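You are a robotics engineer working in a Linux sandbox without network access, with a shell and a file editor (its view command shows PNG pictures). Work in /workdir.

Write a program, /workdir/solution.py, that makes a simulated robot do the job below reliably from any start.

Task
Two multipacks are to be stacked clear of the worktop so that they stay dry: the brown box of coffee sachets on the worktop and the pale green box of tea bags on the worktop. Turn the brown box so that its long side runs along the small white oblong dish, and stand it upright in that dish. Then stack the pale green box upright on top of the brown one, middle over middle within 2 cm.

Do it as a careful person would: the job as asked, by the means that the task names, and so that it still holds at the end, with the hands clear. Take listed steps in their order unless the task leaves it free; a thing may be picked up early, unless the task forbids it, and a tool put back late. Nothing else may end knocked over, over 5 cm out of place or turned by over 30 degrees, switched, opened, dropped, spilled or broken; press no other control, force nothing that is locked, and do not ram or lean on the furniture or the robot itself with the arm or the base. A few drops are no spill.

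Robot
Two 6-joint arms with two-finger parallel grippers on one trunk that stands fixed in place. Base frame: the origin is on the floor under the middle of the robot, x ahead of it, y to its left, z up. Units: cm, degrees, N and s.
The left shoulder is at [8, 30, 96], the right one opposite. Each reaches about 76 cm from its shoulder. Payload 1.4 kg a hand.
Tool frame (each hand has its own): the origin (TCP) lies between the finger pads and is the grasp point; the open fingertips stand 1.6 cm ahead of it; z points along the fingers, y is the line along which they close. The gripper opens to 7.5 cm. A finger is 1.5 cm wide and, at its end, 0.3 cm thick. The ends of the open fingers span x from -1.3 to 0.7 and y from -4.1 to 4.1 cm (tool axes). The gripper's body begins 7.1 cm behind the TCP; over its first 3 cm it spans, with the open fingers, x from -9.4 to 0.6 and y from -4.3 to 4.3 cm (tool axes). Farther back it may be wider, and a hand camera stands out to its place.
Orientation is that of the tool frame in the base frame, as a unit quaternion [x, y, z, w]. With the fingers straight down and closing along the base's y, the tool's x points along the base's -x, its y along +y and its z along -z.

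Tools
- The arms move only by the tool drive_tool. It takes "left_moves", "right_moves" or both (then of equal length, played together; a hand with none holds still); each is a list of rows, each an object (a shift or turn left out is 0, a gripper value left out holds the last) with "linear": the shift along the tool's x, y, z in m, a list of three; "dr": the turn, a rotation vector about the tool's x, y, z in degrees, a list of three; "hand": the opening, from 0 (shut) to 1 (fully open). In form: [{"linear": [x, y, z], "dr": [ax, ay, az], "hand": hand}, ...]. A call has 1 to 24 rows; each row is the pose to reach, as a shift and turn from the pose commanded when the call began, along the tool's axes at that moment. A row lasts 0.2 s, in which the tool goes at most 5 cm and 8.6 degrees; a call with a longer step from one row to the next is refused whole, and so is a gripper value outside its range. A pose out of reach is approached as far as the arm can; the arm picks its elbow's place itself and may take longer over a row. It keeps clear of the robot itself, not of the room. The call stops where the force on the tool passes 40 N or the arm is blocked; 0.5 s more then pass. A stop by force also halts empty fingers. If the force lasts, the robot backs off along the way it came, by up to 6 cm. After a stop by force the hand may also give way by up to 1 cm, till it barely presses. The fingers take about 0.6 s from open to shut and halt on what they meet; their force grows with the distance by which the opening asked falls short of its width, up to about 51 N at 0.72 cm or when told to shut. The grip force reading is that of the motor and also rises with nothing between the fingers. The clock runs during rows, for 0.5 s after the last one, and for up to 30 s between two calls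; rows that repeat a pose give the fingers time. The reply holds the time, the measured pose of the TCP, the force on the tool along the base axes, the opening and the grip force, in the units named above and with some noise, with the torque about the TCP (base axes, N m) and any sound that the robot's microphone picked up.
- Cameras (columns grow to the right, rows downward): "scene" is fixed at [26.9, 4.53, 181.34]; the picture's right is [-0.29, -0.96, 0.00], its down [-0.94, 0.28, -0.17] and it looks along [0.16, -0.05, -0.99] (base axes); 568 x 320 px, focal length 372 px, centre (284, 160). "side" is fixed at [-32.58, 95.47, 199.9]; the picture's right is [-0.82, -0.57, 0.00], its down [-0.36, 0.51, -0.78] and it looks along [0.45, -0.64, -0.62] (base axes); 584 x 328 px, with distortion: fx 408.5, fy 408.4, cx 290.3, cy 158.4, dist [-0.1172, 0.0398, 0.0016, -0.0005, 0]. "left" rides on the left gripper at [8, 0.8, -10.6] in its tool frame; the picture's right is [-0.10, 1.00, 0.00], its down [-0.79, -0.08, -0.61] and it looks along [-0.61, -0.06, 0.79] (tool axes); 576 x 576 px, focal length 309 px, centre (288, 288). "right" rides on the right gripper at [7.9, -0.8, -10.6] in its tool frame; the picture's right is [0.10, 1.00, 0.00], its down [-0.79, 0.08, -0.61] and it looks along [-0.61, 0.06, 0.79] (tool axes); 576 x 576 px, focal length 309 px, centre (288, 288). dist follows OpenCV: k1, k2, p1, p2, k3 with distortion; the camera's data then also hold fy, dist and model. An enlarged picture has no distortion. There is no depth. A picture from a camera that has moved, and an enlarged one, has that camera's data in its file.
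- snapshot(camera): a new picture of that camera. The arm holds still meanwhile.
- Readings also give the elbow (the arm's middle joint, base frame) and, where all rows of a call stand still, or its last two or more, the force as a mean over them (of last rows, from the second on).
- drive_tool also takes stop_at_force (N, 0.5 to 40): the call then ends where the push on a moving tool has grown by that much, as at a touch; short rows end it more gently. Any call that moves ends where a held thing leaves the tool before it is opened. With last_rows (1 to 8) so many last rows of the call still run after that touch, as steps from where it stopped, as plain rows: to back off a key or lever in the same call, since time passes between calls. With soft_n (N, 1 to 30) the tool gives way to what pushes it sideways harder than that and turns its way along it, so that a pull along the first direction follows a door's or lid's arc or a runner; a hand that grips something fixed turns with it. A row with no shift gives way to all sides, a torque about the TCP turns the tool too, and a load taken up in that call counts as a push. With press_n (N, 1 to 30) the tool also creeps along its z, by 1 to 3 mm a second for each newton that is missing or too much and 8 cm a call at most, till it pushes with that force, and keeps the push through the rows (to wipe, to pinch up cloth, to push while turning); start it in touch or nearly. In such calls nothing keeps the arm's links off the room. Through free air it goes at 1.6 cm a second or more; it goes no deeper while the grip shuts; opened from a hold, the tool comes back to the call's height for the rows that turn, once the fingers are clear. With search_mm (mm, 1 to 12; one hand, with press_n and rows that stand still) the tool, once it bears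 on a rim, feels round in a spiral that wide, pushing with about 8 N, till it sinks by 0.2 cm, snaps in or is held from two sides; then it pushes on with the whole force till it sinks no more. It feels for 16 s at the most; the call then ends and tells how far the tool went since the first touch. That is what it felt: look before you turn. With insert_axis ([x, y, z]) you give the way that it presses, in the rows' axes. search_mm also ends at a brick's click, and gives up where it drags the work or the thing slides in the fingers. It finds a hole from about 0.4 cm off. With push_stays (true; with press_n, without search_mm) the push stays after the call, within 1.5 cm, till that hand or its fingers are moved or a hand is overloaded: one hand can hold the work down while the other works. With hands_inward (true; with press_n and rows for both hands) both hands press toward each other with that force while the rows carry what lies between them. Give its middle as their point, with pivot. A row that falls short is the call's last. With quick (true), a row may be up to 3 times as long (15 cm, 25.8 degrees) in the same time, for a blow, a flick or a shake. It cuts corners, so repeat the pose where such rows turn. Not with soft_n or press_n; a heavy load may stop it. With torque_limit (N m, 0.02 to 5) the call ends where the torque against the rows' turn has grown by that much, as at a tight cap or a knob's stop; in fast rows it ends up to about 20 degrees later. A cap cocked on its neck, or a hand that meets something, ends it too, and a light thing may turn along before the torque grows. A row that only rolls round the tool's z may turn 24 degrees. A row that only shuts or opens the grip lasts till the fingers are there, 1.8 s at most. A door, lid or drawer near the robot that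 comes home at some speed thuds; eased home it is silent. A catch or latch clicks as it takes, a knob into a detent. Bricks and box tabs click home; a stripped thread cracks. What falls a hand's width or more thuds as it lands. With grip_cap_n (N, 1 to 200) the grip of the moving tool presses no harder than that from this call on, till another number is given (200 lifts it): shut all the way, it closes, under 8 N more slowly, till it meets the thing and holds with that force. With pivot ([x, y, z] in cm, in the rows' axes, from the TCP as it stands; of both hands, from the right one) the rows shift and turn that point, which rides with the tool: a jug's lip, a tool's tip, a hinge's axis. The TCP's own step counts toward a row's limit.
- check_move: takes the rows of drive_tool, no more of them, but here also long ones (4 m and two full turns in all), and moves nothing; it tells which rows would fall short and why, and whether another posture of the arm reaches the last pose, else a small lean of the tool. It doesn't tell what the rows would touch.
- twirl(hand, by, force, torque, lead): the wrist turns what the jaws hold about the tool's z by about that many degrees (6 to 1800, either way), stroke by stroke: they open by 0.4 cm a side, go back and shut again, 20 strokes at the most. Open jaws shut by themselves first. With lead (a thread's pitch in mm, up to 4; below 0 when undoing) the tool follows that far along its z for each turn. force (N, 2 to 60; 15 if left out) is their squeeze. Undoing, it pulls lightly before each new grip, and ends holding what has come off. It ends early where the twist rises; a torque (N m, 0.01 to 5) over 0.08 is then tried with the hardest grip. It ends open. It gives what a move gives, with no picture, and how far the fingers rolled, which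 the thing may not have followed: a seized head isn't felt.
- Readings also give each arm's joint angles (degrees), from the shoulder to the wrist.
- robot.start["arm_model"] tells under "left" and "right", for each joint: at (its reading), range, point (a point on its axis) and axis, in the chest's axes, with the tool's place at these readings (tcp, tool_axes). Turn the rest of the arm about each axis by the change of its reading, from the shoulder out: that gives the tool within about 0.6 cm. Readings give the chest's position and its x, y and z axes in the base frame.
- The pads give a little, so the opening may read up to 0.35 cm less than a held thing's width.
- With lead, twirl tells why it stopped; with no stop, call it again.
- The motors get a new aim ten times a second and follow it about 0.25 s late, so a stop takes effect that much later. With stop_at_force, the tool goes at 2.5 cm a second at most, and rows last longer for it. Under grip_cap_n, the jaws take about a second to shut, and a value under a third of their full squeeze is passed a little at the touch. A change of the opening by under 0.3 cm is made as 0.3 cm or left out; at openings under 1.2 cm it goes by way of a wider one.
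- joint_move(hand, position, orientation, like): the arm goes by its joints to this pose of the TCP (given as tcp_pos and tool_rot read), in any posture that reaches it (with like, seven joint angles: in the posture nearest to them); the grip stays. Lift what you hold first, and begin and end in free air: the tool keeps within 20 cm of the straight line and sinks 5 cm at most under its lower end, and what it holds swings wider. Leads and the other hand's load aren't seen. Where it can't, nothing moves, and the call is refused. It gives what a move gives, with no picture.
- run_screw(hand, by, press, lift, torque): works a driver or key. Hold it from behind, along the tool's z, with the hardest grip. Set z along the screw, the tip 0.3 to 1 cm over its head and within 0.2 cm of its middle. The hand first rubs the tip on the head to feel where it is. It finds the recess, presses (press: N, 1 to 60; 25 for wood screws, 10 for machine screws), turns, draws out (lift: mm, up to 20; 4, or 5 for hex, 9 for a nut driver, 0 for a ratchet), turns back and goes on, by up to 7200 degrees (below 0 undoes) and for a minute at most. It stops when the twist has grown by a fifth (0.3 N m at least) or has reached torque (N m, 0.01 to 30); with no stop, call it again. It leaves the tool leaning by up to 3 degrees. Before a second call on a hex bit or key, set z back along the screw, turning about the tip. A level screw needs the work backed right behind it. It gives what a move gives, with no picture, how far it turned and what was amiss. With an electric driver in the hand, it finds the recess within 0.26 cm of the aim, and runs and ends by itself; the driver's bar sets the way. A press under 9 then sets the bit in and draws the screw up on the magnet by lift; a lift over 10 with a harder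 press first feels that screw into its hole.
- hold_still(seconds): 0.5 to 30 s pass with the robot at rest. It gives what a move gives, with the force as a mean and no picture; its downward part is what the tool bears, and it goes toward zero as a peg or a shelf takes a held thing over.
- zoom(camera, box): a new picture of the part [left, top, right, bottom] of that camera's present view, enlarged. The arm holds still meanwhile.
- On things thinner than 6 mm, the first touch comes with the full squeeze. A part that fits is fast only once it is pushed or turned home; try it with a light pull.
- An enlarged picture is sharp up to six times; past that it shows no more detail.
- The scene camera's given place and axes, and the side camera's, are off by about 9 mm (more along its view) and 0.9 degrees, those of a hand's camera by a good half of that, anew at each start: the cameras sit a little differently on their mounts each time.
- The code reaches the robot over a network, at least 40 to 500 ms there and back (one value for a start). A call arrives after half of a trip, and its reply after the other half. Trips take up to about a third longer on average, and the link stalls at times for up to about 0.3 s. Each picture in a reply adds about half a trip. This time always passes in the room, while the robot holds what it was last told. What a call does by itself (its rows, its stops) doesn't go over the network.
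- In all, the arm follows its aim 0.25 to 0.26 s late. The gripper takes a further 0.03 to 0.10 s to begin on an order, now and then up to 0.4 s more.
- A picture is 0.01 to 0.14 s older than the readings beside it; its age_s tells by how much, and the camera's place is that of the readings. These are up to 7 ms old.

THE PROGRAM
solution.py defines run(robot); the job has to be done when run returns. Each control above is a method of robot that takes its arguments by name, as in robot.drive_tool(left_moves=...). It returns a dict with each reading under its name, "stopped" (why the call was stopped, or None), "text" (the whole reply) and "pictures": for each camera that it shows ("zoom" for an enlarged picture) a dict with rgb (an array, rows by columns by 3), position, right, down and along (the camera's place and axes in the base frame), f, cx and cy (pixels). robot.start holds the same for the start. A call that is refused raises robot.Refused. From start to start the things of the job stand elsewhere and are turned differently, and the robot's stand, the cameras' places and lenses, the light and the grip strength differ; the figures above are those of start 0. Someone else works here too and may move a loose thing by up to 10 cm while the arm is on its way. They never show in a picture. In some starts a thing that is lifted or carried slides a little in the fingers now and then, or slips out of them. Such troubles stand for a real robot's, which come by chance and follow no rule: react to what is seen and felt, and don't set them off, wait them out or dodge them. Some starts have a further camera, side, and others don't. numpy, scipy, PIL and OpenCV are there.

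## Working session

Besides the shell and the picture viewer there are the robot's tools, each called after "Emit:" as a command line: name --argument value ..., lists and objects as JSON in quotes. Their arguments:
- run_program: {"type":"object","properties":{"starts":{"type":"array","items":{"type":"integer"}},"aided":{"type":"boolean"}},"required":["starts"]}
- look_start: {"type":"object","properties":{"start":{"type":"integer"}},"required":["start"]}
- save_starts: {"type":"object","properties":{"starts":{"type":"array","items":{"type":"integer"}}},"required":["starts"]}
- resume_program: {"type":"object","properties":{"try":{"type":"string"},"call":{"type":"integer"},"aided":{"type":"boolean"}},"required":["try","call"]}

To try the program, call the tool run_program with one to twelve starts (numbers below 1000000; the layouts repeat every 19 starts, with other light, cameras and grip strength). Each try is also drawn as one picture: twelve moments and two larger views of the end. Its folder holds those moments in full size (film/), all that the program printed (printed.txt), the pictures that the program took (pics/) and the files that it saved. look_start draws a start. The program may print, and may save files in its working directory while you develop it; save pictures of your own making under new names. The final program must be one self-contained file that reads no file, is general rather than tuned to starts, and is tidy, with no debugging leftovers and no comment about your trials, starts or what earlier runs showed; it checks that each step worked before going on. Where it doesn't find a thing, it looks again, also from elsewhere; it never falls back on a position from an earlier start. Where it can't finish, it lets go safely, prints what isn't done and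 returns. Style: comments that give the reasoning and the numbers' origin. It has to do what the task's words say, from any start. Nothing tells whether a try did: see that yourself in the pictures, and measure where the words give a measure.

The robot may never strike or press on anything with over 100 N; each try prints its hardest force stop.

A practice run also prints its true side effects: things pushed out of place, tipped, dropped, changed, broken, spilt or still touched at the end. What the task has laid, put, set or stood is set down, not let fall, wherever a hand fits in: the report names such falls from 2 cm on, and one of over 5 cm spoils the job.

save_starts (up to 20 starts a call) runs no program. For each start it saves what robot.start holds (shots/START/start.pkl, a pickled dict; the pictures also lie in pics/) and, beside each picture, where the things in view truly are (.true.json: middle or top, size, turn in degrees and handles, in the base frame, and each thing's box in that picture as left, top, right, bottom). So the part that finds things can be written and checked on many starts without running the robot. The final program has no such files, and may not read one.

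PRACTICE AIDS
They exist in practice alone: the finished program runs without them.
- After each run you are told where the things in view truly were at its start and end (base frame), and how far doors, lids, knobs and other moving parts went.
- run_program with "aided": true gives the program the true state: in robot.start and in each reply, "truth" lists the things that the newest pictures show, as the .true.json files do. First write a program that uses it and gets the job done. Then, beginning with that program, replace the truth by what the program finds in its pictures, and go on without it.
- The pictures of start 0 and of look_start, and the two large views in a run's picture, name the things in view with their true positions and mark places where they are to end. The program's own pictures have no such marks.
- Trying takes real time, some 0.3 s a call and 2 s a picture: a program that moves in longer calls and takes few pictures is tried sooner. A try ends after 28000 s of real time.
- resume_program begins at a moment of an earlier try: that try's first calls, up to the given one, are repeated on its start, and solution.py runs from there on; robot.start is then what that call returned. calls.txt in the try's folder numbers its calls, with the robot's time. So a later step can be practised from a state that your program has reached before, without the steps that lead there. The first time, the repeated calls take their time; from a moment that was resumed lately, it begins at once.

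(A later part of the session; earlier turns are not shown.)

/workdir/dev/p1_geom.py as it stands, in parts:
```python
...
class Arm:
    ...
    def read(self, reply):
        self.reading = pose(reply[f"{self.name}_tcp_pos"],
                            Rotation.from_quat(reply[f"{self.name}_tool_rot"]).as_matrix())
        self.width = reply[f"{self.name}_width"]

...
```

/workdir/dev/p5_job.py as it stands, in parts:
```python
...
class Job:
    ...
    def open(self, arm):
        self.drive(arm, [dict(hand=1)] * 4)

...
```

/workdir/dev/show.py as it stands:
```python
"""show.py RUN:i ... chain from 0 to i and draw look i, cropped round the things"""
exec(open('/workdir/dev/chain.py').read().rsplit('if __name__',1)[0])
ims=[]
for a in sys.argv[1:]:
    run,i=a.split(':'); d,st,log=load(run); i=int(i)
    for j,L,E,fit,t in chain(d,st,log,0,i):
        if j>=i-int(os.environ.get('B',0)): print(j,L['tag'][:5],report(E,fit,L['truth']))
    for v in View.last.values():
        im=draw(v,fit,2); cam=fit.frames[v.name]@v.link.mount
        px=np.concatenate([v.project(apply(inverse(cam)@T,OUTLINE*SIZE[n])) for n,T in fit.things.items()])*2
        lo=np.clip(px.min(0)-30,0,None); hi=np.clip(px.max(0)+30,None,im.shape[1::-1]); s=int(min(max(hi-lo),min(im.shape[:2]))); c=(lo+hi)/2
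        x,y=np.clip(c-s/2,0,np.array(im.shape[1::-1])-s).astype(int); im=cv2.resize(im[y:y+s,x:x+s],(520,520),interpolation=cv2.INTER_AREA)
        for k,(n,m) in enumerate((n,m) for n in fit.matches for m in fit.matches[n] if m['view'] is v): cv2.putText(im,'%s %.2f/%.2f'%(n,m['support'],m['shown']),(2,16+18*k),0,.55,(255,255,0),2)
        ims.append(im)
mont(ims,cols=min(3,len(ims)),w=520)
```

Emit:
run_program --starts '[4,7,13,14,15,16,17,18,19,20,21,22]' --aided true

```text
start 4: the program ran to its end; ended at 563 s after 530 calls; force stops 0; side effects: none; picture: runs/008_start4/film.png
truly, at the start (base frame, cm): instant coffee box middle [59.7, -13.2, 87.1], turned -135.0 degrees; soap dish top [52.3, -0.9, 80.4], turned -30.0 degrees; lotus tea box middle [57.1, 10.3, 86.5], turned -135.0 degrees; hob plug middle [60.0, 44.4, 80.0], turned -45.0 degrees; kettle plug middle [60.0, 44.4, 100.0], turned -45.0 degrees; kettle cord middle [70.0, 31.4, 83.9]; soap dish middle [52.3, -0.9, 80.8], turned -30.0 degrees; hob minus key middle [74.6, -26.5, 80.6], slid to -0.0 (shut 0.0, open 0.2); hob cord middle [47.1, 13.7, 50.6]
truly, at the end (base frame, cm): instant coffee box middle [60.5, -13.4, 87.1], turned 151.0 degrees; soap dish top [52.3, -0.9, 80.4], turned -30.0 degrees; lotus tea box middle [57.7, 9.9, 86.5], turned 121.0 degrees; kettle plug middle [60.0, 44.4, 100.0], turned -45.0 degrees; hob plug middle [60.0, 44.4, 80.0], turned -45.0 degrees; soap dish middle [52.3, -0.9, 80.8], turned -30.0 degrees; kettle cord middle [70.0, 31.4, 83.9]; first ring key middle [66.1, -18.0, 80.6], slid to -0.0 (shut 0.0, open 0.2)
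truly, parts that move: hob minus key slides from 0 (shut) to 2 (open) mm: -0 at the start, -0 to -0 on the way, -0 at the end; first ring key slides from 0 (shut) to 2 (open) mm: -0 at the start, -0 to -0 on the way, -0 at the end; kettle lid turns from 0 (shut) to 82 (open) degrees: -0 at the start, -0 to -0 on the way, -0 at the end; kettle switch turns from 0 (shut) to 14 (open) degrees: 0 at the start, 0 to 0 on the way, 0 at the end; hob power key slides from 0 (shut) to 2 (open) mm: -0 at the start, -0 to -0 on the way, -0 at the end; hob plus key slides from 0 (shut) to 2 (open) mm: -0 at the start, -0 to -0 on the way, -0 at the end
Starting over: the dish is not seen.
Starting over: not found standing: the dish.
Starting over: not found standing: the dish.
Starting over: the dish is not seen.
Starting over: not found standing: the dish.
Starting over: not found standing: the dish.
Starting over: the dish is not seen.
Starting over: not found standing: the dish.
Starting over: not found standing: the dish.
Not done: the brown box is not seen standing along the dish; the green box is not seen standing on the brown one.
t=562 calls=530

start 7: the program ran to its end; ended at 231 s after 209 calls; force stops 0; side effects: none; picture: runs/008_start7/film.png
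truly, at the start (base frame, cm): instant coffee box middle [56.1, -16.7, 87.1], turned -135.0 degrees; soap dish top [40.0, -1.6, 80.4], turned 52.0 degrees; lotus tea box middle [50.8, 9.3, 86.5], turned -135.0 degrees; kettle plug middle [56.4, 40.9, 100.0], turned -45.0 degrees; first ring key middle [62.6, -21.6, 80.6], slid to -0.0 (shut 0.0, open 0.2); kettle cord middle [66.5, 27.9, 83.9]; soap dish middle [40.0, -1.6, 80.8], turned 52.0 degrees; kettle switch middle [78.0, -10.5, 84.4], turned to 0.0 degrees (shut 0.0, open 14.0); hob cord middle [43.6, 10.2, 50.6]
truly, at the end (base frame, cm): instant coffee box middle [40.3, -1.4, 86.9], turned -129.0 degrees; soap dish top [40.0, -1.6, 80.4], turned 52.0 degrees; lotus tea box middle [40.5, -1.3, 99.9], turned -131.0 degrees; kettle plug middle [56.4, 40.9, 100.0], turned -45.0 degrees; soap dish middle [40.0, -1.6, 80.8], turned 52.0 degrees; hob plug middle [56.4, 40.9, 80.0], turned -45.0 degrees; first ring key middle [62.6, -21.6, 80.6], slid to -0.0 (shut 0.0, open 0.2); kettle cord middle [66.5, 27.9, 83.9]; hob minus key middle [71.1, -30.1, 80.6], slid to -0.0 (shut 0.0, open 0.2)
truly, parts that move: first ring key slides from 0 (shut) to 2 (open) mm: -0 at the start, -0 to -0 on the way, -0 at the end; kettle switch turns from 0 (shut) to 14 (open) degrees: 0 at the start, 0 to 0 on the way, 0 at the end; hob minus key slides from 0 (shut) to 2 (open) mm: -0 at the start, -0 to -0 on the way, -0 at the end; kettle lid turns from 0 (shut) to 82 (open) degrees: -0 at the start, -0 to -0 on the way, -0 at the end
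Done: the brown box stands along the dish and the green box on top of it.
t=229 calls=209

start 13: the program ran to its end; ended at 145 s after 140 calls; force stops 0; side effects: none; picture: runs/008_start13/film.png
truly, at the start (base frame, cm): instant coffee box middle [59.7, -13.2, 87.1], turned -135.0 degrees; soap dish top [45.0, 2.2, 80.4], turned 70.0 degrees; lotus tea box middle [61.2, 5.3, 86.5], turned -135.0 degrees; hob plug middle [60.0, 44.4, 80.0], turned -45.0 degrees; kettle plug middle [60.0, 44.4, 100.0], turned -45.0 degrees; soap dish middle [45.0, 2.2, 80.8], turned 70.0 degrees; first ring key middle [66.1, -18.0, 80.6], slid to -0.0 (shut 0.0, open 0.2); kettle cord middle [70.0, 31.4, 83.9]; hob cord middle [47.1, 13.7, 50.6]
truly, at the end (base frame, cm): instant coffee box middle [45.3, 2.4, 86.9], turned -111.0 degrees; soap dish top [45.1, 2.2, 80.4], turned 70.0 degrees; lotus tea box middle [45.5, 2.4, 99.9], turned -112.0 degrees; kettle plug middle [60.0, 44.4, 100.0], turned -45.0 degrees; soap dish middle [45.1, 2.2, 80.8], turned 70.0 degrees; first ring key middle [66.1, -18.0, 80.6], slid to -0.0 (shut 0.0, open 0.2); hob plug middle [60.0, 44.4, 80.0], turned -45.0 degrees; kettle cord middle [70.0, 31.4, 83.9]
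truly, parts that move: first ring key slides from 0 (shut) to 2 (open) mm: -0 at the start, -0 to -0 on the way, -0 at the end; hob minus key slides from 0 (shut) to 2 (open) mm: -0 at the start, -0 to -0 on the way, -0 at the end; kettle switch turns from 0 (shut) to 14 (open) degrees: 0 at the start, 0 to 0 on the way, 0 at the end; hob power key slides from 0 (shut) to 2 (open) mm: -0 at the start, -0 to -0 on the way, -0 at the end; kettle lid turns from 0 (shut) to 82 (open) degrees: -0 at the start, -0 to -0 on the way, -0 at the end
Done: the brown box stands along the dish and the green box on top of it.
t=144 calls=140

start 14: the program ran to its end; ended at 191 s after 194 calls; force stops 0; side effects: none; picture: runs/008_start14/film.png
truly, at the start (base frame, cm): instant coffee box middle [59.7, -13.2, 87.1], turned -135.0 degrees; soap dish top [49.5, 0.8, 80.4], turned 102.0 degrees; lotus tea box middle [59.1, 14.8, 86.5], turned -135.0 degrees; hob plug middle [60.0, 44.4, 80.0], turned -45.0 degrees; kettle plug middle [60.0, 44.4, 100.0], turned -45.0 degrees; first ring key middle [66.1, -18.0, 80.6], slid to -0.0 (shut 0.0, open 0.2); kettle cord middle [70.0, 31.4, 83.9]; soap dish middle [49.5, 0.8, 80.8], turned 102.0 degrees; hob minus key middle [74.6, -26.5, 80.6], slid to -0.0 (shut 0.0, open 0.2); hob cord middle [47.1, 13.7, 50.6]
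truly, at the end (base frame, cm): instant coffee box middle [49.5, 1.0, 86.9], turned -78.0 degrees; soap dish top [49.5, 0.8, 80.4], turned 102.0 degrees; lotus tea box middle [49.7, 1.1, 99.9], turned 101.0 degrees; kettle plug middle [60.0, 44.4, 100.0], turned -45.0 degrees; soap dish middle [49.5, 0.8, 80.8], turned 102.0 degrees; first ring key middle [66.1, -18.0, 80.6], slid to -0.0 (shut 0.0, open 0.2); hob plug middle [60.0, 44.4, 80.0], turned -45.0 degrees; kettle cord middle [70.0, 31.4, 83.9]
truly, parts that move: first ring key slides from 0 (shut) to 2 (open) mm: -0 at the start, -0 to -0 on the way, -0 at the end; hob minus key slides from 0 (shut) to 2 (open) mm: -0 at the start, -0 to -0 on the way, -0 at the end; kettle lid turns from 0 (shut) to 82 (open) degrees: -0 at the start, -0 to -0 on the way, -0 at the end; kettle switch turns from 0 (shut) to 14 (open) degrees: 0 at the start, 0 to 0 on the way, 0 at the end; hob power key slides from 0 (shut) to 2 (open) mm: -0 at the start, -0 to -0 on the way, -0 at the end
Done: the brown box stands along the dish and the green box on top of it.
t=190 calls=194

start 15: the program ran to its end; ended at 178 s after 141 calls; force stops 0; side effects: none; picture: runs/008_start15/film.png
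truly, at the start (base frame, cm): instant coffee box middle [59.7, -13.2, 87.1], turned -135.0 degrees; soap dish top [43.4, -1.6, 80.4], turned 46.0 degrees; lotus tea box middle [61.7, 5.9, 86.5], turned -135.0 degrees; hob plug middle [60.0, 44.4, 80.0], turned -45.0 degrees; kettle plug middle [60.0, 44.4, 100.0], turned -45.0 degrees; first ring key middle [66.1, -18.0, 80.6], slid to -0.0 (shut 0.0, open 0.2); soap dish middle [43.4, -1.6, 80.8], turned 46.0 degrees; kettle cord middle [70.0, 31.4, 83.9]; hob minus key middle [74.6, -26.5, 80.6], slid to -0.0 (shut 0.0, open 0.2); hob cord middle [47.1, 13.7, 50.6]
truly, at the end (base frame, cm): instant coffee box middle [43.6, -1.2, 86.9], turned -133.0 degrees; soap dish top [43.4, -1.5, 80.4], turned 46.0 degrees; lotus tea box middle [43.7, -1.0, 99.9], turned -134.0 degrees; kettle plug middle [60.0, 44.4, 100.0], turned -45.0 degrees; soap dish middle [43.4, -1.5, 80.8], turned 46.0 degrees; hob plug middle [60.0, 44.4, 80.0], turned -45.0 degrees; first ring key middle [66.1, -18.0, 80.6], slid to -0.0 (shut 0.0, open 0.2); kettle cord middle [70.0, 31.4, 83.9]
truly, parts that move: first ring key slides from 0 (shut) to 2 (open) mm: -0 at the start, -0 to -0 on the way, -0 at the end; hob minus key slides from 0 (shut) to 2 (open) mm: -0 at the start, -0 to -0 on the way, -0 at the end; kettle lid turns from 0 (shut) to 82 (open) degrees: -0 at the start, -0 to -0 on the way, -0 at the end; hob power key slides from 0 (shut) to 2 (open) mm: -0 at the start, -0 to -0 on the way, -0 at the end; kettle switch turns from 0 (shut) to 14 (open) degrees: 0 at the start, 0 to 0 on the way, 0 at the end; hob plus key slides from 0 (shut) to 2 (open) mm: -0 at the start, -0 to -0 on the way, -0 at the end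; first grease filter flap turns from 0 (shut) to 75 (open) degrees: 0.2 at the start, 0.2 to 0.2 on the way, 0.2 at the end
Done: the brown box stands along the dish and the green box on top of it.
t=176 calls=141

start 16: the program ran to its end; ended at 305 s after 202 calls; force stops 0; side effects: none; picture: runs/008_start16/film.png
truly, at the start (base frame, cm): instant coffee box middle [56.1, -16.7, 87.1], turned -135.0 degrees; soap dish top [40.0, -13.4, 80.4], turned 40.0 degrees; lotus tea box middle [46.0, -2.3, 86.5], turned -135.0 degrees; soap dish middle [40.0, -13.4, 80.8], turned 40.0 degrees; hob plug middle [56.4, 40.9, 80.0], turned -45.0 degrees; kettle plug middle [56.4, 40.9, 100.0], turned -45.0 degrees; first ring key middle [62.6, -21.6, 80.6], slid to -0.0 (shut 0.0, open 0.2); kettle cord middle [66.5, 27.9, 83.9]; kettle switch middle [78.0, -10.5, 84.4], turned to 0.0 degrees (shut 0.0, open 14.0); hob cord middle [43.6, 10.2, 50.6]
truly, at the end (base frame, cm): instant coffee box middle [40.3, -13.2, 86.9], turned -141.0 degrees; soap dish top [40.0, -13.4, 80.4], turned 40.0 degrees; lotus tea box middle [40.8, -13.3, 99.9], turned -144.0 degrees; kettle plug middle [56.4, 40.9, 100.0], turned -45.0 degrees; soap dish middle [40.0, -13.4, 80.8], turned 40.0 degrees; hob plug middle [56.4, 40.9, 80.0], turned -45.0 degrees; first ring key middle [62.6, -21.6, 80.6], slid to -0.0 (shut 0.0, open 0.2); kettle cord middle [66.5, 27.9, 83.9]; hob minus key middle [71.1, -30.1, 80.6], slid to -0.0 (shut 0.0, open 0.2)
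truly, parts that move: first ring key slides from 0 (shut) to 2 (open) mm: -0 at the start, -0 to -0 on the way, -0 at the end; kettle switch turns from 0 (shut) to 14 (open) degrees: 0 at the start, 0 to 0 on the way, 0 at the end; hob minus key slides from 0 (shut) to 2 (open) mm: -0 at the start, -0 to -0 on the way, -0 at the end; kettle lid turns from 0 (shut) to 82 (open) degrees: -0 at the start, -0 to -0 on the way, -0 at the end; hob power key slides from 0 (shut) to 2 (open) mm: -0 at the start, -0 to -0 on the way, -0 at the end
Done: the brown box stands along the dish and the green box on top of it.
t=302 calls=202

start 17: the program ran to its end; ended at 145 s after 136 calls; force stops 0; side effects: none; picture: runs/008_start17/film.png
truly, at the start (base frame, cm): instant coffee box middle [63.2, -16.7, 87.1], turned -135.0 degrees; soap dish top [51.6, -8.6, 80.4], turned -169.0 degrees; lotus tea box middle [56.7, 9.3, 86.5], turned -135.0 degrees; soap dish middle [51.6, -8.6, 80.8], turned -169.0 degrees; hob plug middle [63.5, 40.9, 80.0], turned -45.0 degrees; kettle plug middle [63.5, 40.9, 100.0], turned -45.0 degrees; first ring key middle [69.7, -21.6, 80.6], slid to -0.0 (shut 0.0, open 0.2); kettle cord middle [73.5, 27.9, 83.9]; hob minus key middle [78.1, -30.1, 80.6], slid to -0.0 (shut 0.0, open 0.2); hob power key middle [82.4, -34.3, 80.6], slid to -0.0 (shut 0.0, open 0.2); hob cord middle [50.6, 10.2, 50.6]
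truly, at the end (base frame, cm): instant coffee box middle [52.2, -8.4, 86.9], turned -168.0 degrees; soap dish top [51.6, -8.6, 80.4], turned -169.0 degrees; lotus tea box middle [52.7, -8.8, 99.9], turned -169.0 degrees; kettle plug middle [63.5, 40.9, 100.0], turned -45.0 degrees; soap dish middle [51.6, -8.6, 80.8], turned -169.0 degrees; hob plug middle [63.5, 40.9, 80.0], turned -45.0 degrees; first ring key middle [69.7, -21.6, 80.6], slid to -0.0 (shut 0.0, open 0.2); kettle cord middle [73.5, 27.9, 83.9]
truly, parts that move: first ring key slides from 0 (shut) to 2 (open) mm: -0 at the start, -0 to -0 on the way, -0 at the end; hob minus key slides from 0 (shut) to 2 (open) mm: -0 at the start, -0 to -0 on the way, -0 at the end; hob power key slides from 0 (shut) to 2 (open) mm: -0 at the start, -0 to -0 on the way, -0 at the end; kettle lid turns from 0 (shut) to 82 (open) degrees: -0 at the start, -0 to -0 on the way, -0 at the end; kettle switch turns from 0 (shut) to 14 (open) degrees: 0 at the start, 0 to 0 on the way, 0 at the end
Done: the brown box stands along the dish and the green box on top of it.
t=144 calls=136

start 18: the program ran to its end; ended at 226 s after 220 calls; force stops 0; side effects: none; picture: runs/008_start18/film.png
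truly, at the start (base frame, cm): instant coffee box middle [56.1, -16.7, 87.1], turned -135.0 degrees; soap dish top [42.6, 0.2, 80.4], turned 46.0 degrees; lotus tea box middle [51.2, 9.3, 86.5], turned -135.0 degrees; hob plug middle [56.4, 40.9, 80.0], turned -45.0 degrees; kettle plug middle [56.4, 40.9, 100.0], turned -45.0 degrees; first ring key middle [62.6, -21.6, 80.6], slid to -0.0 (shut 0.0, open 0.2); kettle cord middle [66.5, 27.9, 83.9]; soap dish middle [42.6, 0.2, 80.8], turned 46.0 degrees; hob cord middle [43.6, 10.2, 50.6]
truly, at the end (base frame, cm): instant coffee box middle [42.8, 0.6, 86.9], turned -134.0 degrees; soap dish top [42.6, 0.2, 80.4], turned 46.0 degrees; lotus tea box middle [43.0, 0.5, 99.9], turned 165.0 degrees; kettle plug middle [56.4, 40.9, 100.0], turned -45.0 degrees; hob plug middle [56.4, 40.9, 80.0], turned -45.0 degrees; soap dish middle [42.6, 0.2, 80.8], turned 46.0 degrees; first ring key middle [62.6, -21.6, 80.6], slid to -0.0 (shut 0.0, open 0.2); kettle cord middle [66.5, 27.9, 83.9]; hob minus key middle [71.1, -30.1, 80.6], slid to -0.0 (shut 0.0, open 0.2)
truly, parts that move: first ring key slides from 0 (shut) to 2 (open) mm: -0 at the start, -0 to -0 on the way, -0 at the end; hob minus key slides from 0 (shut) to 2 (open) mm: -0 at the start, -0 to -0 on the way, -0 at the end; kettle lid turns from 0 (shut) to 82 (open) degrees: -0 at the start, -0 to -0 on the way, -0 at the end; kettle switch turns from 0 (shut) to 14 (open) degrees: 0 at the start, 0 to 0 on the way, 0 at the end; hob power key slides from 0 (shut) to 2 (open) mm: -0 at the start, -0 to -0 on the way, -0 at the end
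Done: the brown box stands along the dish and the green box on top of it.
t=226 calls=220

start 19: the program ran to its end; ended at 214 s after 147 calls; force stops 0; side effects: none; picture: runs/008_start19/film.png
truly, at the start (base frame, cm): instant coffee box middle [52.6, -13.2, 87.1], turned -135.0 degrees; soap dish top [36.0, -7.8, 80.4], turned -142.0 degrees; lotus tea box middle [49.1, 12.7, 86.5], turned -135.0 degrees; hob plug middle [52.9, 44.4, 80.0], turned -45.0 degrees; kettle plug middle [52.9, 44.4, 100.0], turned -45.0 degrees; kettle cord middle [62.9, 31.4, 83.9]; soap dish middle [36.0, -7.8, 80.8], turned -142.0 degrees; hob minus key middle [67.5, -26.5, 80.6], slid to -0.0 (shut 0.0, open 0.2); hob cord middle [40.0, 13.7, 50.6]; kettle switch middle [74.4, -6.9, 84.4], turned to 0.0 degrees (shut 0.0, open 14.0)
truly, at the end (base frame, cm): instant coffee box middle [36.5, -7.4, 86.9], turned -143.0 degrees; soap dish top [36.0, -7.8, 80.4], turned -142.0 degrees; lotus tea box middle [36.7, -7.4, 99.9], turned -144.0 degrees; kettle plug middle [52.9, 44.4, 100.0], turned -45.0 degrees; soap dish middle [36.0, -7.8, 80.8], turned -142.0 degrees; kettle cord middle [62.9, 31.4, 83.9]; first ring key middle [59.0, -18.0, 80.6], slid to -0.0 (shut 0.0, open 0.2); hob plug middle [52.9, 44.4, 80.0], turned -45.0 degrees; hob minus key middle [67.5, -26.5, 80.6], slid to -0.0 (shut 0.0, open 0.2)
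truly, parts that move: hob minus key slides from 0 (shut) to 2 (open) mm: -0 at the start, -0 to -0 on the way, -0 at the end; kettle switch turns from 0 (shut) to 14 (open) degrees: 0 at the start, 0 to 0 on the way, 0 at the end; first ring key slides from 0 (shut) to 2 (open) mm: -0 at the start, -0 to -0 on the way, -0 at the end; hob power key slides from 0 (shut) to 2 (open) mm: -0 at the start, -0 to -0 on the way, -0 at the end; kettle lid turns from 0 (shut) to 82 (open) degrees: -0 at the start, -0 to -0 on the way, -0 at the end; hob plus key slides from 0 (shut) to 2 (open) mm: -0 at the start, -0 to -0 on the way, -0 at the end
Done: the brown box stands along the dish and the green box on top of it.
t=212 calls=147

start 20: the program ran to its end; ended at 211 s after 235 calls; force stops 0; side effects: none; picture: runs/008_start20/film.png
truly, at the start (base frame, cm): instant coffee box middle [52.6, -13.2, 87.1], turned -135.0 degrees; soap dish top [34.4, -4.9, 80.4], turned 104.0 degrees; lotus tea box middle [51.7, 5.6, 86.5], turned -135.0 degrees; hob plug middle [52.9, 44.4, 80.0], turned -45.0 degrees; kettle plug middle [52.9, 44.4, 100.0], turned -45.0 degrees; kettle cord middle [62.9, 31.4, 83.9]; first ring key middle [59.0, -18.0, 80.6], slid to -0.0 (shut 0.0, open 0.2); soap dish middle [34.4, -4.9, 80.8], turned 104.0 degrees; hob cord middle [40.0, 13.7, 50.6]; kettle switch middle [74.4, -6.9, 84.4], turned to 0.0 degrees (shut 0.0, open 14.0); kettle base middle [75.8, 4.1, 81.7], turned -97.0 degrees
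truly, at the end (base frame, cm): instant coffee box middle [34.3, -4.4, 86.9], turned -78.0 degrees; soap dish top [34.4, -4.9, 80.4], turned 104.0 degrees; lotus tea box middle [34.2, -4.7, 99.9], turned 102.0 degrees; kettle plug middle [52.9, 44.4, 100.0], turned -45.0 degrees; soap dish middle [34.4, -4.9, 80.8], turned 104.0 degrees; first ring key middle [59.0, -18.0, 80.6], slid to -0.0 (shut 0.0, open 0.2); kettle cord middle [62.9, 31.4, 83.9]; hob minus key middle [67.5, -26.5, 80.6], slid to -0.0 (shut 0.0, open 0.2); hob power key middle [71.8, -30.8, 80.6], slid to -0.0 (shut 0.0, open 0.2)
truly, parts that move: first ring key slides from 0 (shut) to 2 (open) mm: -0 at the start, -0 to -0 on the way, -0 at the end; kettle switch turns from 0 (shut) to 14 (open) degrees: 0 at the start, 0 to 0 on the way, 0 at the end; hob minus key slides from 0 (shut) to 2 (open) mm: -0 at the start, -0 to -0 on the way, -0 at the end; hob power key slides from 0 (shut) to 2 (open) mm: -0 at the start, -0 to -0 on the way, -0 at the end; kettle lid turns from 0 (shut) to 82 (open) degrees: -0 at the start, -0 to -0 on the way, -0 at the end
Done: the brown box stands along the dish and the green box on top of it.
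t=210 calls=235

start 21: the program ran to its end; ended at 210 s after 204 calls; force stops 0; side effects: none; picture: runs/008_start21/film.png
truly, at the start (base frame, cm): instant coffee box middle [52.6, -13.2, 87.1], turned -135.0 degrees; soap dish top [35.4, -3.5, 80.4], turned -3.0 degrees; lotus tea box middle [44.5, 8.2, 86.5], turned -135.0 degrees; hob plug middle [52.9, 44.4, 80.0], turned -45.0 degrees; kettle plug middle [52.9, 44.4, 100.0], turned -45.0 degrees; kettle cord middle [62.9, 31.4, 83.9]; first ring key middle [59.0, -18.0, 80.6], slid to -0.0 (shut 0.0, open 0.2); soap dish middle [35.4, -3.5, 80.8], turned -3.0 degrees; hob minus key middle [67.5, -26.5, 80.6], slid to -0.0 (shut 0.0, open 0.2); hob cord middle [40.0, 13.7, 50.6]; kettle switch middle [74.4, -6.9, 84.4], turned to 0.0 degrees (shut 0.0, open 14.0)
truly, at the end (base frame, cm): instant coffee box middle [35.8, -3.2, 86.9], turned 176.0 degrees; soap dish top [35.4, -3.5, 80.4], turned -3.0 degrees; lotus tea box middle [36.0, -3.2, 99.9], turned -5.0 degrees; kettle plug middle [52.9, 44.4, 100.0], turned -45.0 degrees; soap dish middle [35.4, -3.5, 80.8], turned -3.0 degrees; first ring key middle [59.0, -18.0, 80.6], slid to -0.0 (shut 0.0, open 0.2); kettle cord middle [62.9, 31.4, 83.9]; hob plug middle [52.9, 44.4, 80.0], turned -45.0 degrees; hob minus key middle [67.5, -26.5, 80.6], slid to -0.0 (shut 0.0, open 0.2)
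truly, parts that move: first ring key slides from 0 (shut) to 2 (open) mm: -0 at the start, -0 to -0 on the way, -0 at the end; hob minus key slides from 0 (shut) to 2 (open) mm: -0 at the start, -0 to -0 on the way, -0 at the end; kettle switch turns from 0 (shut) to 14 (open) degrees: 0 at the start, 0 to 0 on the way, 0 at the end; hob power key slides from 0 (shut) to 2 (open) mm: -0 at the start, -0 to -0 on the way, -0 at the end; kettle lid turns from 0 (shut) to 82 (open) degrees: -0 at the start, -0 to -0 on the way, -0 at the end; hob plus key slides from 0 (shut) to 2 (open) mm: -0 at the start, -0 to -0 on the way, -0 at the end
Done: the brown box stands along the dish and the green box on top of it.
t=209 calls=204

start 22: the program ran to its end; ended at 140 s after 140 calls; force stops 0; side effects: none; picture: runs/008_start22/film.png
truly, at the start (base frame, cm): instant coffee box middle [63.2, -9.6, 87.1], turned -135.0 degrees; soap dish top [48.7, -8.0, 80.4], turned -14.0 degrees; lotus tea box middle [56.6, 11.5, 86.5], turned -135.0 degrees; soap dish middle [48.7, -8.0, 80.8], turned -14.0 degrees; hob plug middle [63.5, 47.9, 80.0], turned -45.0 degrees; kettle plug middle [63.5, 47.9, 100.0], turned -45.0 degrees; first ring key middle [69.7, -14.5, 80.6], slid to -0.0 (shut 0.0, open 0.2); kettle cord middle [73.5, 35.0, 83.9]; hob cord middle [50.6, 17.2, 50.6]
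truly, at the end (base frame, cm): instant coffee box middle [49.1, -7.8, 86.9], turned 165.0 degrees; soap dish top [48.7, -8.0, 80.4], turned -14.0 degrees; lotus tea box middle [49.5, -8.1, 99.9], turned 166.0 degrees; soap dish middle [48.7, -8.0, 80.8], turned -14.0 degrees; kettle plug middle [63.5, 47.9, 100.0], turned -45.0 degrees; first ring key middle [69.7, -14.5, 80.6], slid to -0.0 (shut 0.0, open 0.2); hob plug middle [63.5, 47.9, 80.0], turned -45.0 degrees
truly, parts that move: first ring key slides from 0 (shut) to 2 (open) mm: -0 at the start, -0 to -0 on the way, -0 at the end; hob minus key slides from 0 (shut) to 2 (open) mm: -0 at the start, -0 to -0 on the way, -0 at the end; hob power key slides from 0 (shut) to 2 (open) mm: -0 at the start, -0 to -0 on the way, -0 at the end; kettle switch turns from 0 (shut) to 14 (open) degrees: 0 at the start, 0 to 0 on the way, 0 at the end; kettle lid turns from 0 (shut) to 82 (open) degrees: -0 at the start, -0 to -0 on the way, -0 at the end; hob plus key slides from 0 (shut) to 2 (open) mm: -0 at the start, -0 to -0 on the way, -0 at the end
Done: the brown box stands along the dish and the green box on top of it.
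t=140 calls=140
```

```bash
cd /workdir/dev; cat > summ.py <<'EOF'
import sys,glob,re,pickle,numpy as np
for a in sys.argv[1:]:
  for d in sorted(glob.glob('/workdir/runs/'+a),key=lambda p:(p.split('/')[-1][:3],int(p.split('start')[-1]))):
    t=open(d+'/trace.txt').read().split('\n'); o=[]
    for l in t:
        m=re.match(r'#\d+ t=(\d+) pick (\w)\w+ (\w)\w+ (\w)\w+ tilt (\d+)',l)
        if m: o.append('%s%s%s%s'%(m[2].upper() if m[4]=='T' else m[2],m[3],m[5],''))
        elif 'TROUBLE' in l and (not o or o[-1]!='!'+l[11:40]): o.append('!'+l[11:40])
        elif 'STOP' in l: o.append(l.strip()[:60])
        elif '-> False' in l: o.append('x')
    L=[l for l in t if l.startswith('  L')]
    lean=max([int(x) for l in L for x in re.findall(r' L\d+/(\d+)',l)]+[0]); slow=[float(l.split()[2][:-1]) for l in L]
    print(d.split('/')[-1].replace('_start',':'),' '.join(o)[:230],'| looks',len(L),'doubt',sum('?' in l for l in L),'slow',sum(s>1 for s in slow),'lean',lean)
EOF
python3 summ.py '008*'; grep -v '^     #' ../runs/008_start4/trace.txt | cut -c1-140 | sed -n '20,44p'; grep -c ok /tmp/plan1.txt; grep FAIL /tmp/plan1.txt
```

```text
008:4 gr60 gl50 Br65 !the dish is not seen !not found standing: the dish Br60 !the dish is not seen !not found standing: the dish Br60 !the dish is not seen !not found standing: the dish | looks 123 doubt 2 slow 1 lean 2
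008:7 gr50 Br50 Gr50 | looks 49 doubt 2 slow 1 lean 0
008:13 Br50 Gr60 | looks 32 doubt 3 slow 1 lean 4
008:14 gl60 Br70 Gl60 | looks 44 doubt 0 slow 1 lean 2
008:15 Br50 Gr60 | looks 32 doubt 0 slow 1 lean 4
008:16 gr50 Br50 Gr40 | looks 45 doubt 2 slow 2 lean 2
008:17 Br50 Gr55 | looks 30 doubt 0 slow 1 lean 3
008:18 gr50 Br50 Gl40 | looks 48 doubt 0 slow 2 lean 4
008:19 Br50 Gr45 | looks 34 doubt 0 slow 1 lean 2
008:20 gr60 Br50 Gl50 | looks 53 doubt 0 slow 1 lean 7
008:21 gr50 Br50 Gl50 | looks 46 doubt 3 slow 1 lean 5
008:22 Br50 Gr60 | looks 32 doubt 0 slow 1 lean 4
  L12 #61 0.3s b:ls2.0  g:lrs4.2 d:lrs1.6 b[0.3 0.1 0. ] 0 d[ 0.3 -0.  -0. ] 1 g[ 0.2  0.1 -0. ] -0
#61 t=82 survey
  L13 #66 0.3s b:lrs3.8 g:lrs5.8 d:lrs2.8 b[0.1 0.1 0.1] 0 d[ 0.1 -0.   0.2] 1 g[0.  0.  0.1] 0
#67 t=97 pick green left False tilt 50 [57.5  9.9 80.1] -59
  L14 #70 0.3s b:lr0.9  g:lr4.0  d:lr1.3  b[ 0.1  0.2 -0.1] -0 d[0.1 0.  0.1] 1 g[ 0.  -0.   0.1] 0
  L15 #73 0.2s b:r0.5   g:lr4.0  d:lr1.3  b[ 0.   0.1 -0. ] -0 d[ 0.1 -0.   0.1] 1 g[ 0.  -0.   0.1] -0
  L16 #76 0.1s b:0.0    g:l1.6   d:l0.3   b[ 0.   0.1 -0. ] -0 d[0.2 0.  0. ] 1 g[0.  0.  0.1] 0
  L17 #78 0.1s b:0.0    g:l1.0   d:0.2    b[ 0.   0.1 -0. ] -0 d[0.2 0.  0. ] 1 g[-0.  -0.   0.1] -0
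  L18 #80 0.1s b:0.0    g:l1.2   d:0.2    b[ 0.   0.1 -0. ] -0 d[0.2 0.  0. ] 1 g[ 0.  -0.   0.1] 0
  L19 #82 0.1s b:0.0    g:l1.2   d:0.0    b[ 0.   0.1 -0. ] -0 d[0.2 0.  0. ] 1 g[ 0.  -0.   0.1] 0
#87 t=120 carry
  L20 #89 0.2s b:r0.6   g:lr3.1  d:r0.9   b[ 0.   0.1 -0. ] -0 d[0.2 0.  0.1] 1 g[ 0.1 -0.2  0.1] 1 L1/2
  L21 #92 0.2s b:r0.6   g:lr2.5  d:r1.0   b[ 0.   0.1 -0.1] -0 d[0.1 0.  0. ] 1 g[ 0.1  0.1 -0.1] 2
  L22 #95 0.3s b:lr2.2  g:lr2.6  d:r1.1   b[ 0.   0.1 -0. ] -0 d[ 0.1 -0.   0. ] 1 g[ 0.1  0.2 -0.3] -1 L3/2
  L23 #99 0.2s b:lr2.7  g:lr2.4  d:r1.0   b[ 0.1  0.2 -0.1] 0 d[ 0.1 -0.   0.1] 1 g[-0.2  0.4 -0.1] 1 L2/0
#100 t=132 set_down
  L24 #103 0.3s b:lrs2.4 g:lrs3.7 d:lrs2.5 b[ 0.1  0.2 -0. ] 0 d[-0.   0.1 -0. ] 0 g[-0.1  0.  -0. ] -0
  L25 #108 0.4s b:lrs2.2 g:lrs3.4 d:lrs2.5 b[ 0.1  0.1 -0. ] 0 d[-0.  0.  0.] 0 g[-0.1 -0.1 -0.1] 0
#108 t=136 touch_down
  L26 #118 0.4s b:lrs2.1 g:lrs3.4 d:lrs2.4 b[ 0.1  0.1 -0. ] 0 d[-0. -0.  0.] 0 g[-0.1 -0.1 -0. ] 0
   -> True
#118 t=145 release
  L27 #123 0.3s b:lrs2.6 g:lrs4.6 d:lrs2.4 b[ 0.1  0.1 -0. ] 0 d[0. 0. 0.] 1 g[-0.   0.   0.1] 1
#123 t=152 survey
  L28 #128 0.3s b:lrs3.8 g:lrs4.4 d:lrs2.9 b[-0.2 -0.   0.1] 0 d[-0.3 -0.2  0.2] 1 g[-0.2 -0.2  0.1] -1
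283
FAIL plan placed=False n=1 8 dish b[ 63. -17.]-135 g[54.  5.]-135 d[56. -9.]-87
FAIL plan placed=True n=2 43 green b[ 63. -10.]-135 g[73. 20.]-118 d[57.  4.]128
FAIL plan placed=False n=0 60 brown b[67. -9.]-110 g[57. 12.]-135 d[49. -8.]-14
FAIL plan placed=False n=1 80 dish b[ 60. -13.]-135 g[57. 10.]-135 d[56. -0.]-25
FAIL plan placed=False n=1 116 brown b[ 60. -20.]-112 g[44.  8.]-135 d[35. -4.]-3
FAIL plan placed=True n=2 138 green b[ 63. -10.]-135 g[71. 12.]-113 d[57.  4.]128
FAIL plan placed=False n=0 165 green b[ 60. -13.]-135 g[54.  1.]-113 d[45.  2.]70
FAIL plan placed=False n=0 166 dish b[ 60. -13.]-135 g[59. 15.]-135 d[57. -2.]99
FAIL plan placed=False n=0 184 green b[ 60. -13.]-135 g[53.  1.]-124 d[45.  2.]70
FAIL plan placed=False n=0 207 brown b[ 66. -23.]-118 g[57.  9.]-135 d[52. -9.]-169
FAIL plan placed=False n=0 230 green b[ 53. -13.]-135 g[35.  7.]-110 d[35. -4.]-3
FAIL plan placed=True n=1 256 green b[60. -6.]-135 g[69. 14.]-137 d[49.  4.]89
FAIL plan placed=False n=1 273 brown b[ 59. -24.]-116 g[51.  9.]-135 d[40. -2.]52
FAIL plan placed=True n=1 276 green b[ 56. -10.]-135 g[66. 21.]-117 d[37. -3.]-121
FAIL plan placed=True n=1 280 green b[ 60. -13.]-135 g[58.  6.]-121 d[50.  1.]102
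FAIL plan placed=False n=0 283 brown b[ 59. -21.]-115 g[57.  9.]-135 d[52. -9.]-169
FAIL plan placed=False n=1 284 brown b[ 64. -16.]-114 g[51.  9.]-135 d[43.  0.]46
```

```bash
cd /workdir/dev; grep -v '^     #' ../runs/008_start4/trace.txt | cut -c1-140 | sed -n '52,74p'; OMP_NUM_THREADS=1 python3 show.py 008_start4:40 008_start4:42
```

```text
#150 t=189 carry
  L35 #152 0.2s b:lr2.5  g:lr3.9  d:l0.9   d[-0.1 -0.3  0.1] 1 g[-0.2 -0.1  0.1] 0 b[-0.2 -0.1 -0. ] 1
  L36 #155 0.2s b:lr2.2  g:lr2.5  d:l0.7   d[-0.2 -0.2  0. ] 1 g[-0.3 -0.1  0.1] -0 b[-0.3 -0.   0. ] 1 L1/2
  L37 #159 0.2s b:lr2.1  g:lr1.9  d:l0.7   d[-0.2 -0.2  0. ] 1 g[-0.3 -0.   0.1] -0 b[-0.1 -0.6 -0.2] -0
#160 t=199 set_down
  L38 #163 0.3s b:lrs2.9 g:lrs2.6 d:l0.6   d[-0.2 -0.2  0. ] 1 g[-0.3 -0.1  0.1] -0 b[-0.2  0.1  0. ] -1
  L39 #168 0.2s b:lrs3.0 g:lrs2.7 d:l0.5   d[-0.2 -0.2  0. ] 1 g[-0.3 -0.1  0.1] -0 b[-0.3  0.   0.1] -1
  L40 #175 0.7s b:lrs3.0 g:lrs2.8 d:?0.2   d[-0.2 -0.2  0. ] 1 g[-0.2 -0.2  0.1] 0 b[-0.2 -0.   0.2] -1
   TROUBLE the dish is not seen
#175 t=209 back_off
#176 t=213 survey
  L41 #180 0.3s b:lrs2.8 g:lrs3.0 d:l0.4   d[-0.2 -0.8 -0.2] -2 g[-0.2 -0.2  0.1] -2 b[-0.3 -0.   0.1] -1
  L42 #184 0.3s b:lrs2.8 g:lrs3.0 d:l0.5   d[-0.  -1.1 -0.3] -3 g[-0.2 -0.1  0.1] -1 b[-0.2  0.   0.1] -1
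  L43 #188 0.3s b:lrs1.9 g:lrs3.9 d:l0.5   d[-0.1 -0.3 -0.1] -1 g[-0.2 -0.1  0.1] -1 b[-0.2  0.1  0.2] -1
  L44 #192 0.3s b:lrs2.8 g:lrs2.9 d:l0.5   d[-0.6 -0.9 -0. ] 1 g[-0.3 -0.   0.1] -1 b[-0.4  0.1  0.1] -1
  L45 #196 0.3s b:lrs2.8 g:lrs2.7 d:l0.5   d[-0.3 -0.1  0. ] 1 g[-0.3 -0.1  0.1] -2 b[-0.4 -0.1  0.1] -1
   TROUBLE not found standing: the dish
#196 t=229 back_off
#197 t=232 survey
  L46 #201 0.2s b:lrs3.0 g:lrs2.7 d:l0.7   d[-0.3 -0.2 -0. ] 2 g[-0.2 -0.1  0. ] -2 b[-0.3  0.1  0. ] -1
  L47 #205 0.3s b:lrs2.9 g:lrs2.7 d:l0.6   d[ 0.1 -1.1 -0.4] -3 g[-0.2 -0.   0.1] -1 b[-0.2  0.1  0.1] -1
  L48 #209 0.3s b:lrs2.0 g:lrs3.6 d:l0.7   d[-0.  -0.3 -0.1] 1 g[-0.2 -0.1  0.1] -1 b[-0.2  0.   0.2] -1
  L49 #213 0.3s b:lrs2.9 g:lrs2.7 d:l0.6   d[-0.3 -1.  -0.3] -5 g[-0.2 -0.   0.2] -1 b[-0.3  0.1  0.2] -1
40 set_d b:lrs2.9 g:lrs2.9 d:l0.5   d[ 0.  -3.5 -0.9] -6 g[-0.2 -0.2  0.2] 0 b[-0.2 -0.1  0.3] -1
42 surve b:lrs2.8 g:lrs3.0 d:l0.6   d[ 0.1 -1.5 -0.3] -3 g[-0.1 -0.3  0.2] -1 b[-0.2 -0.1  0.3] -1
```

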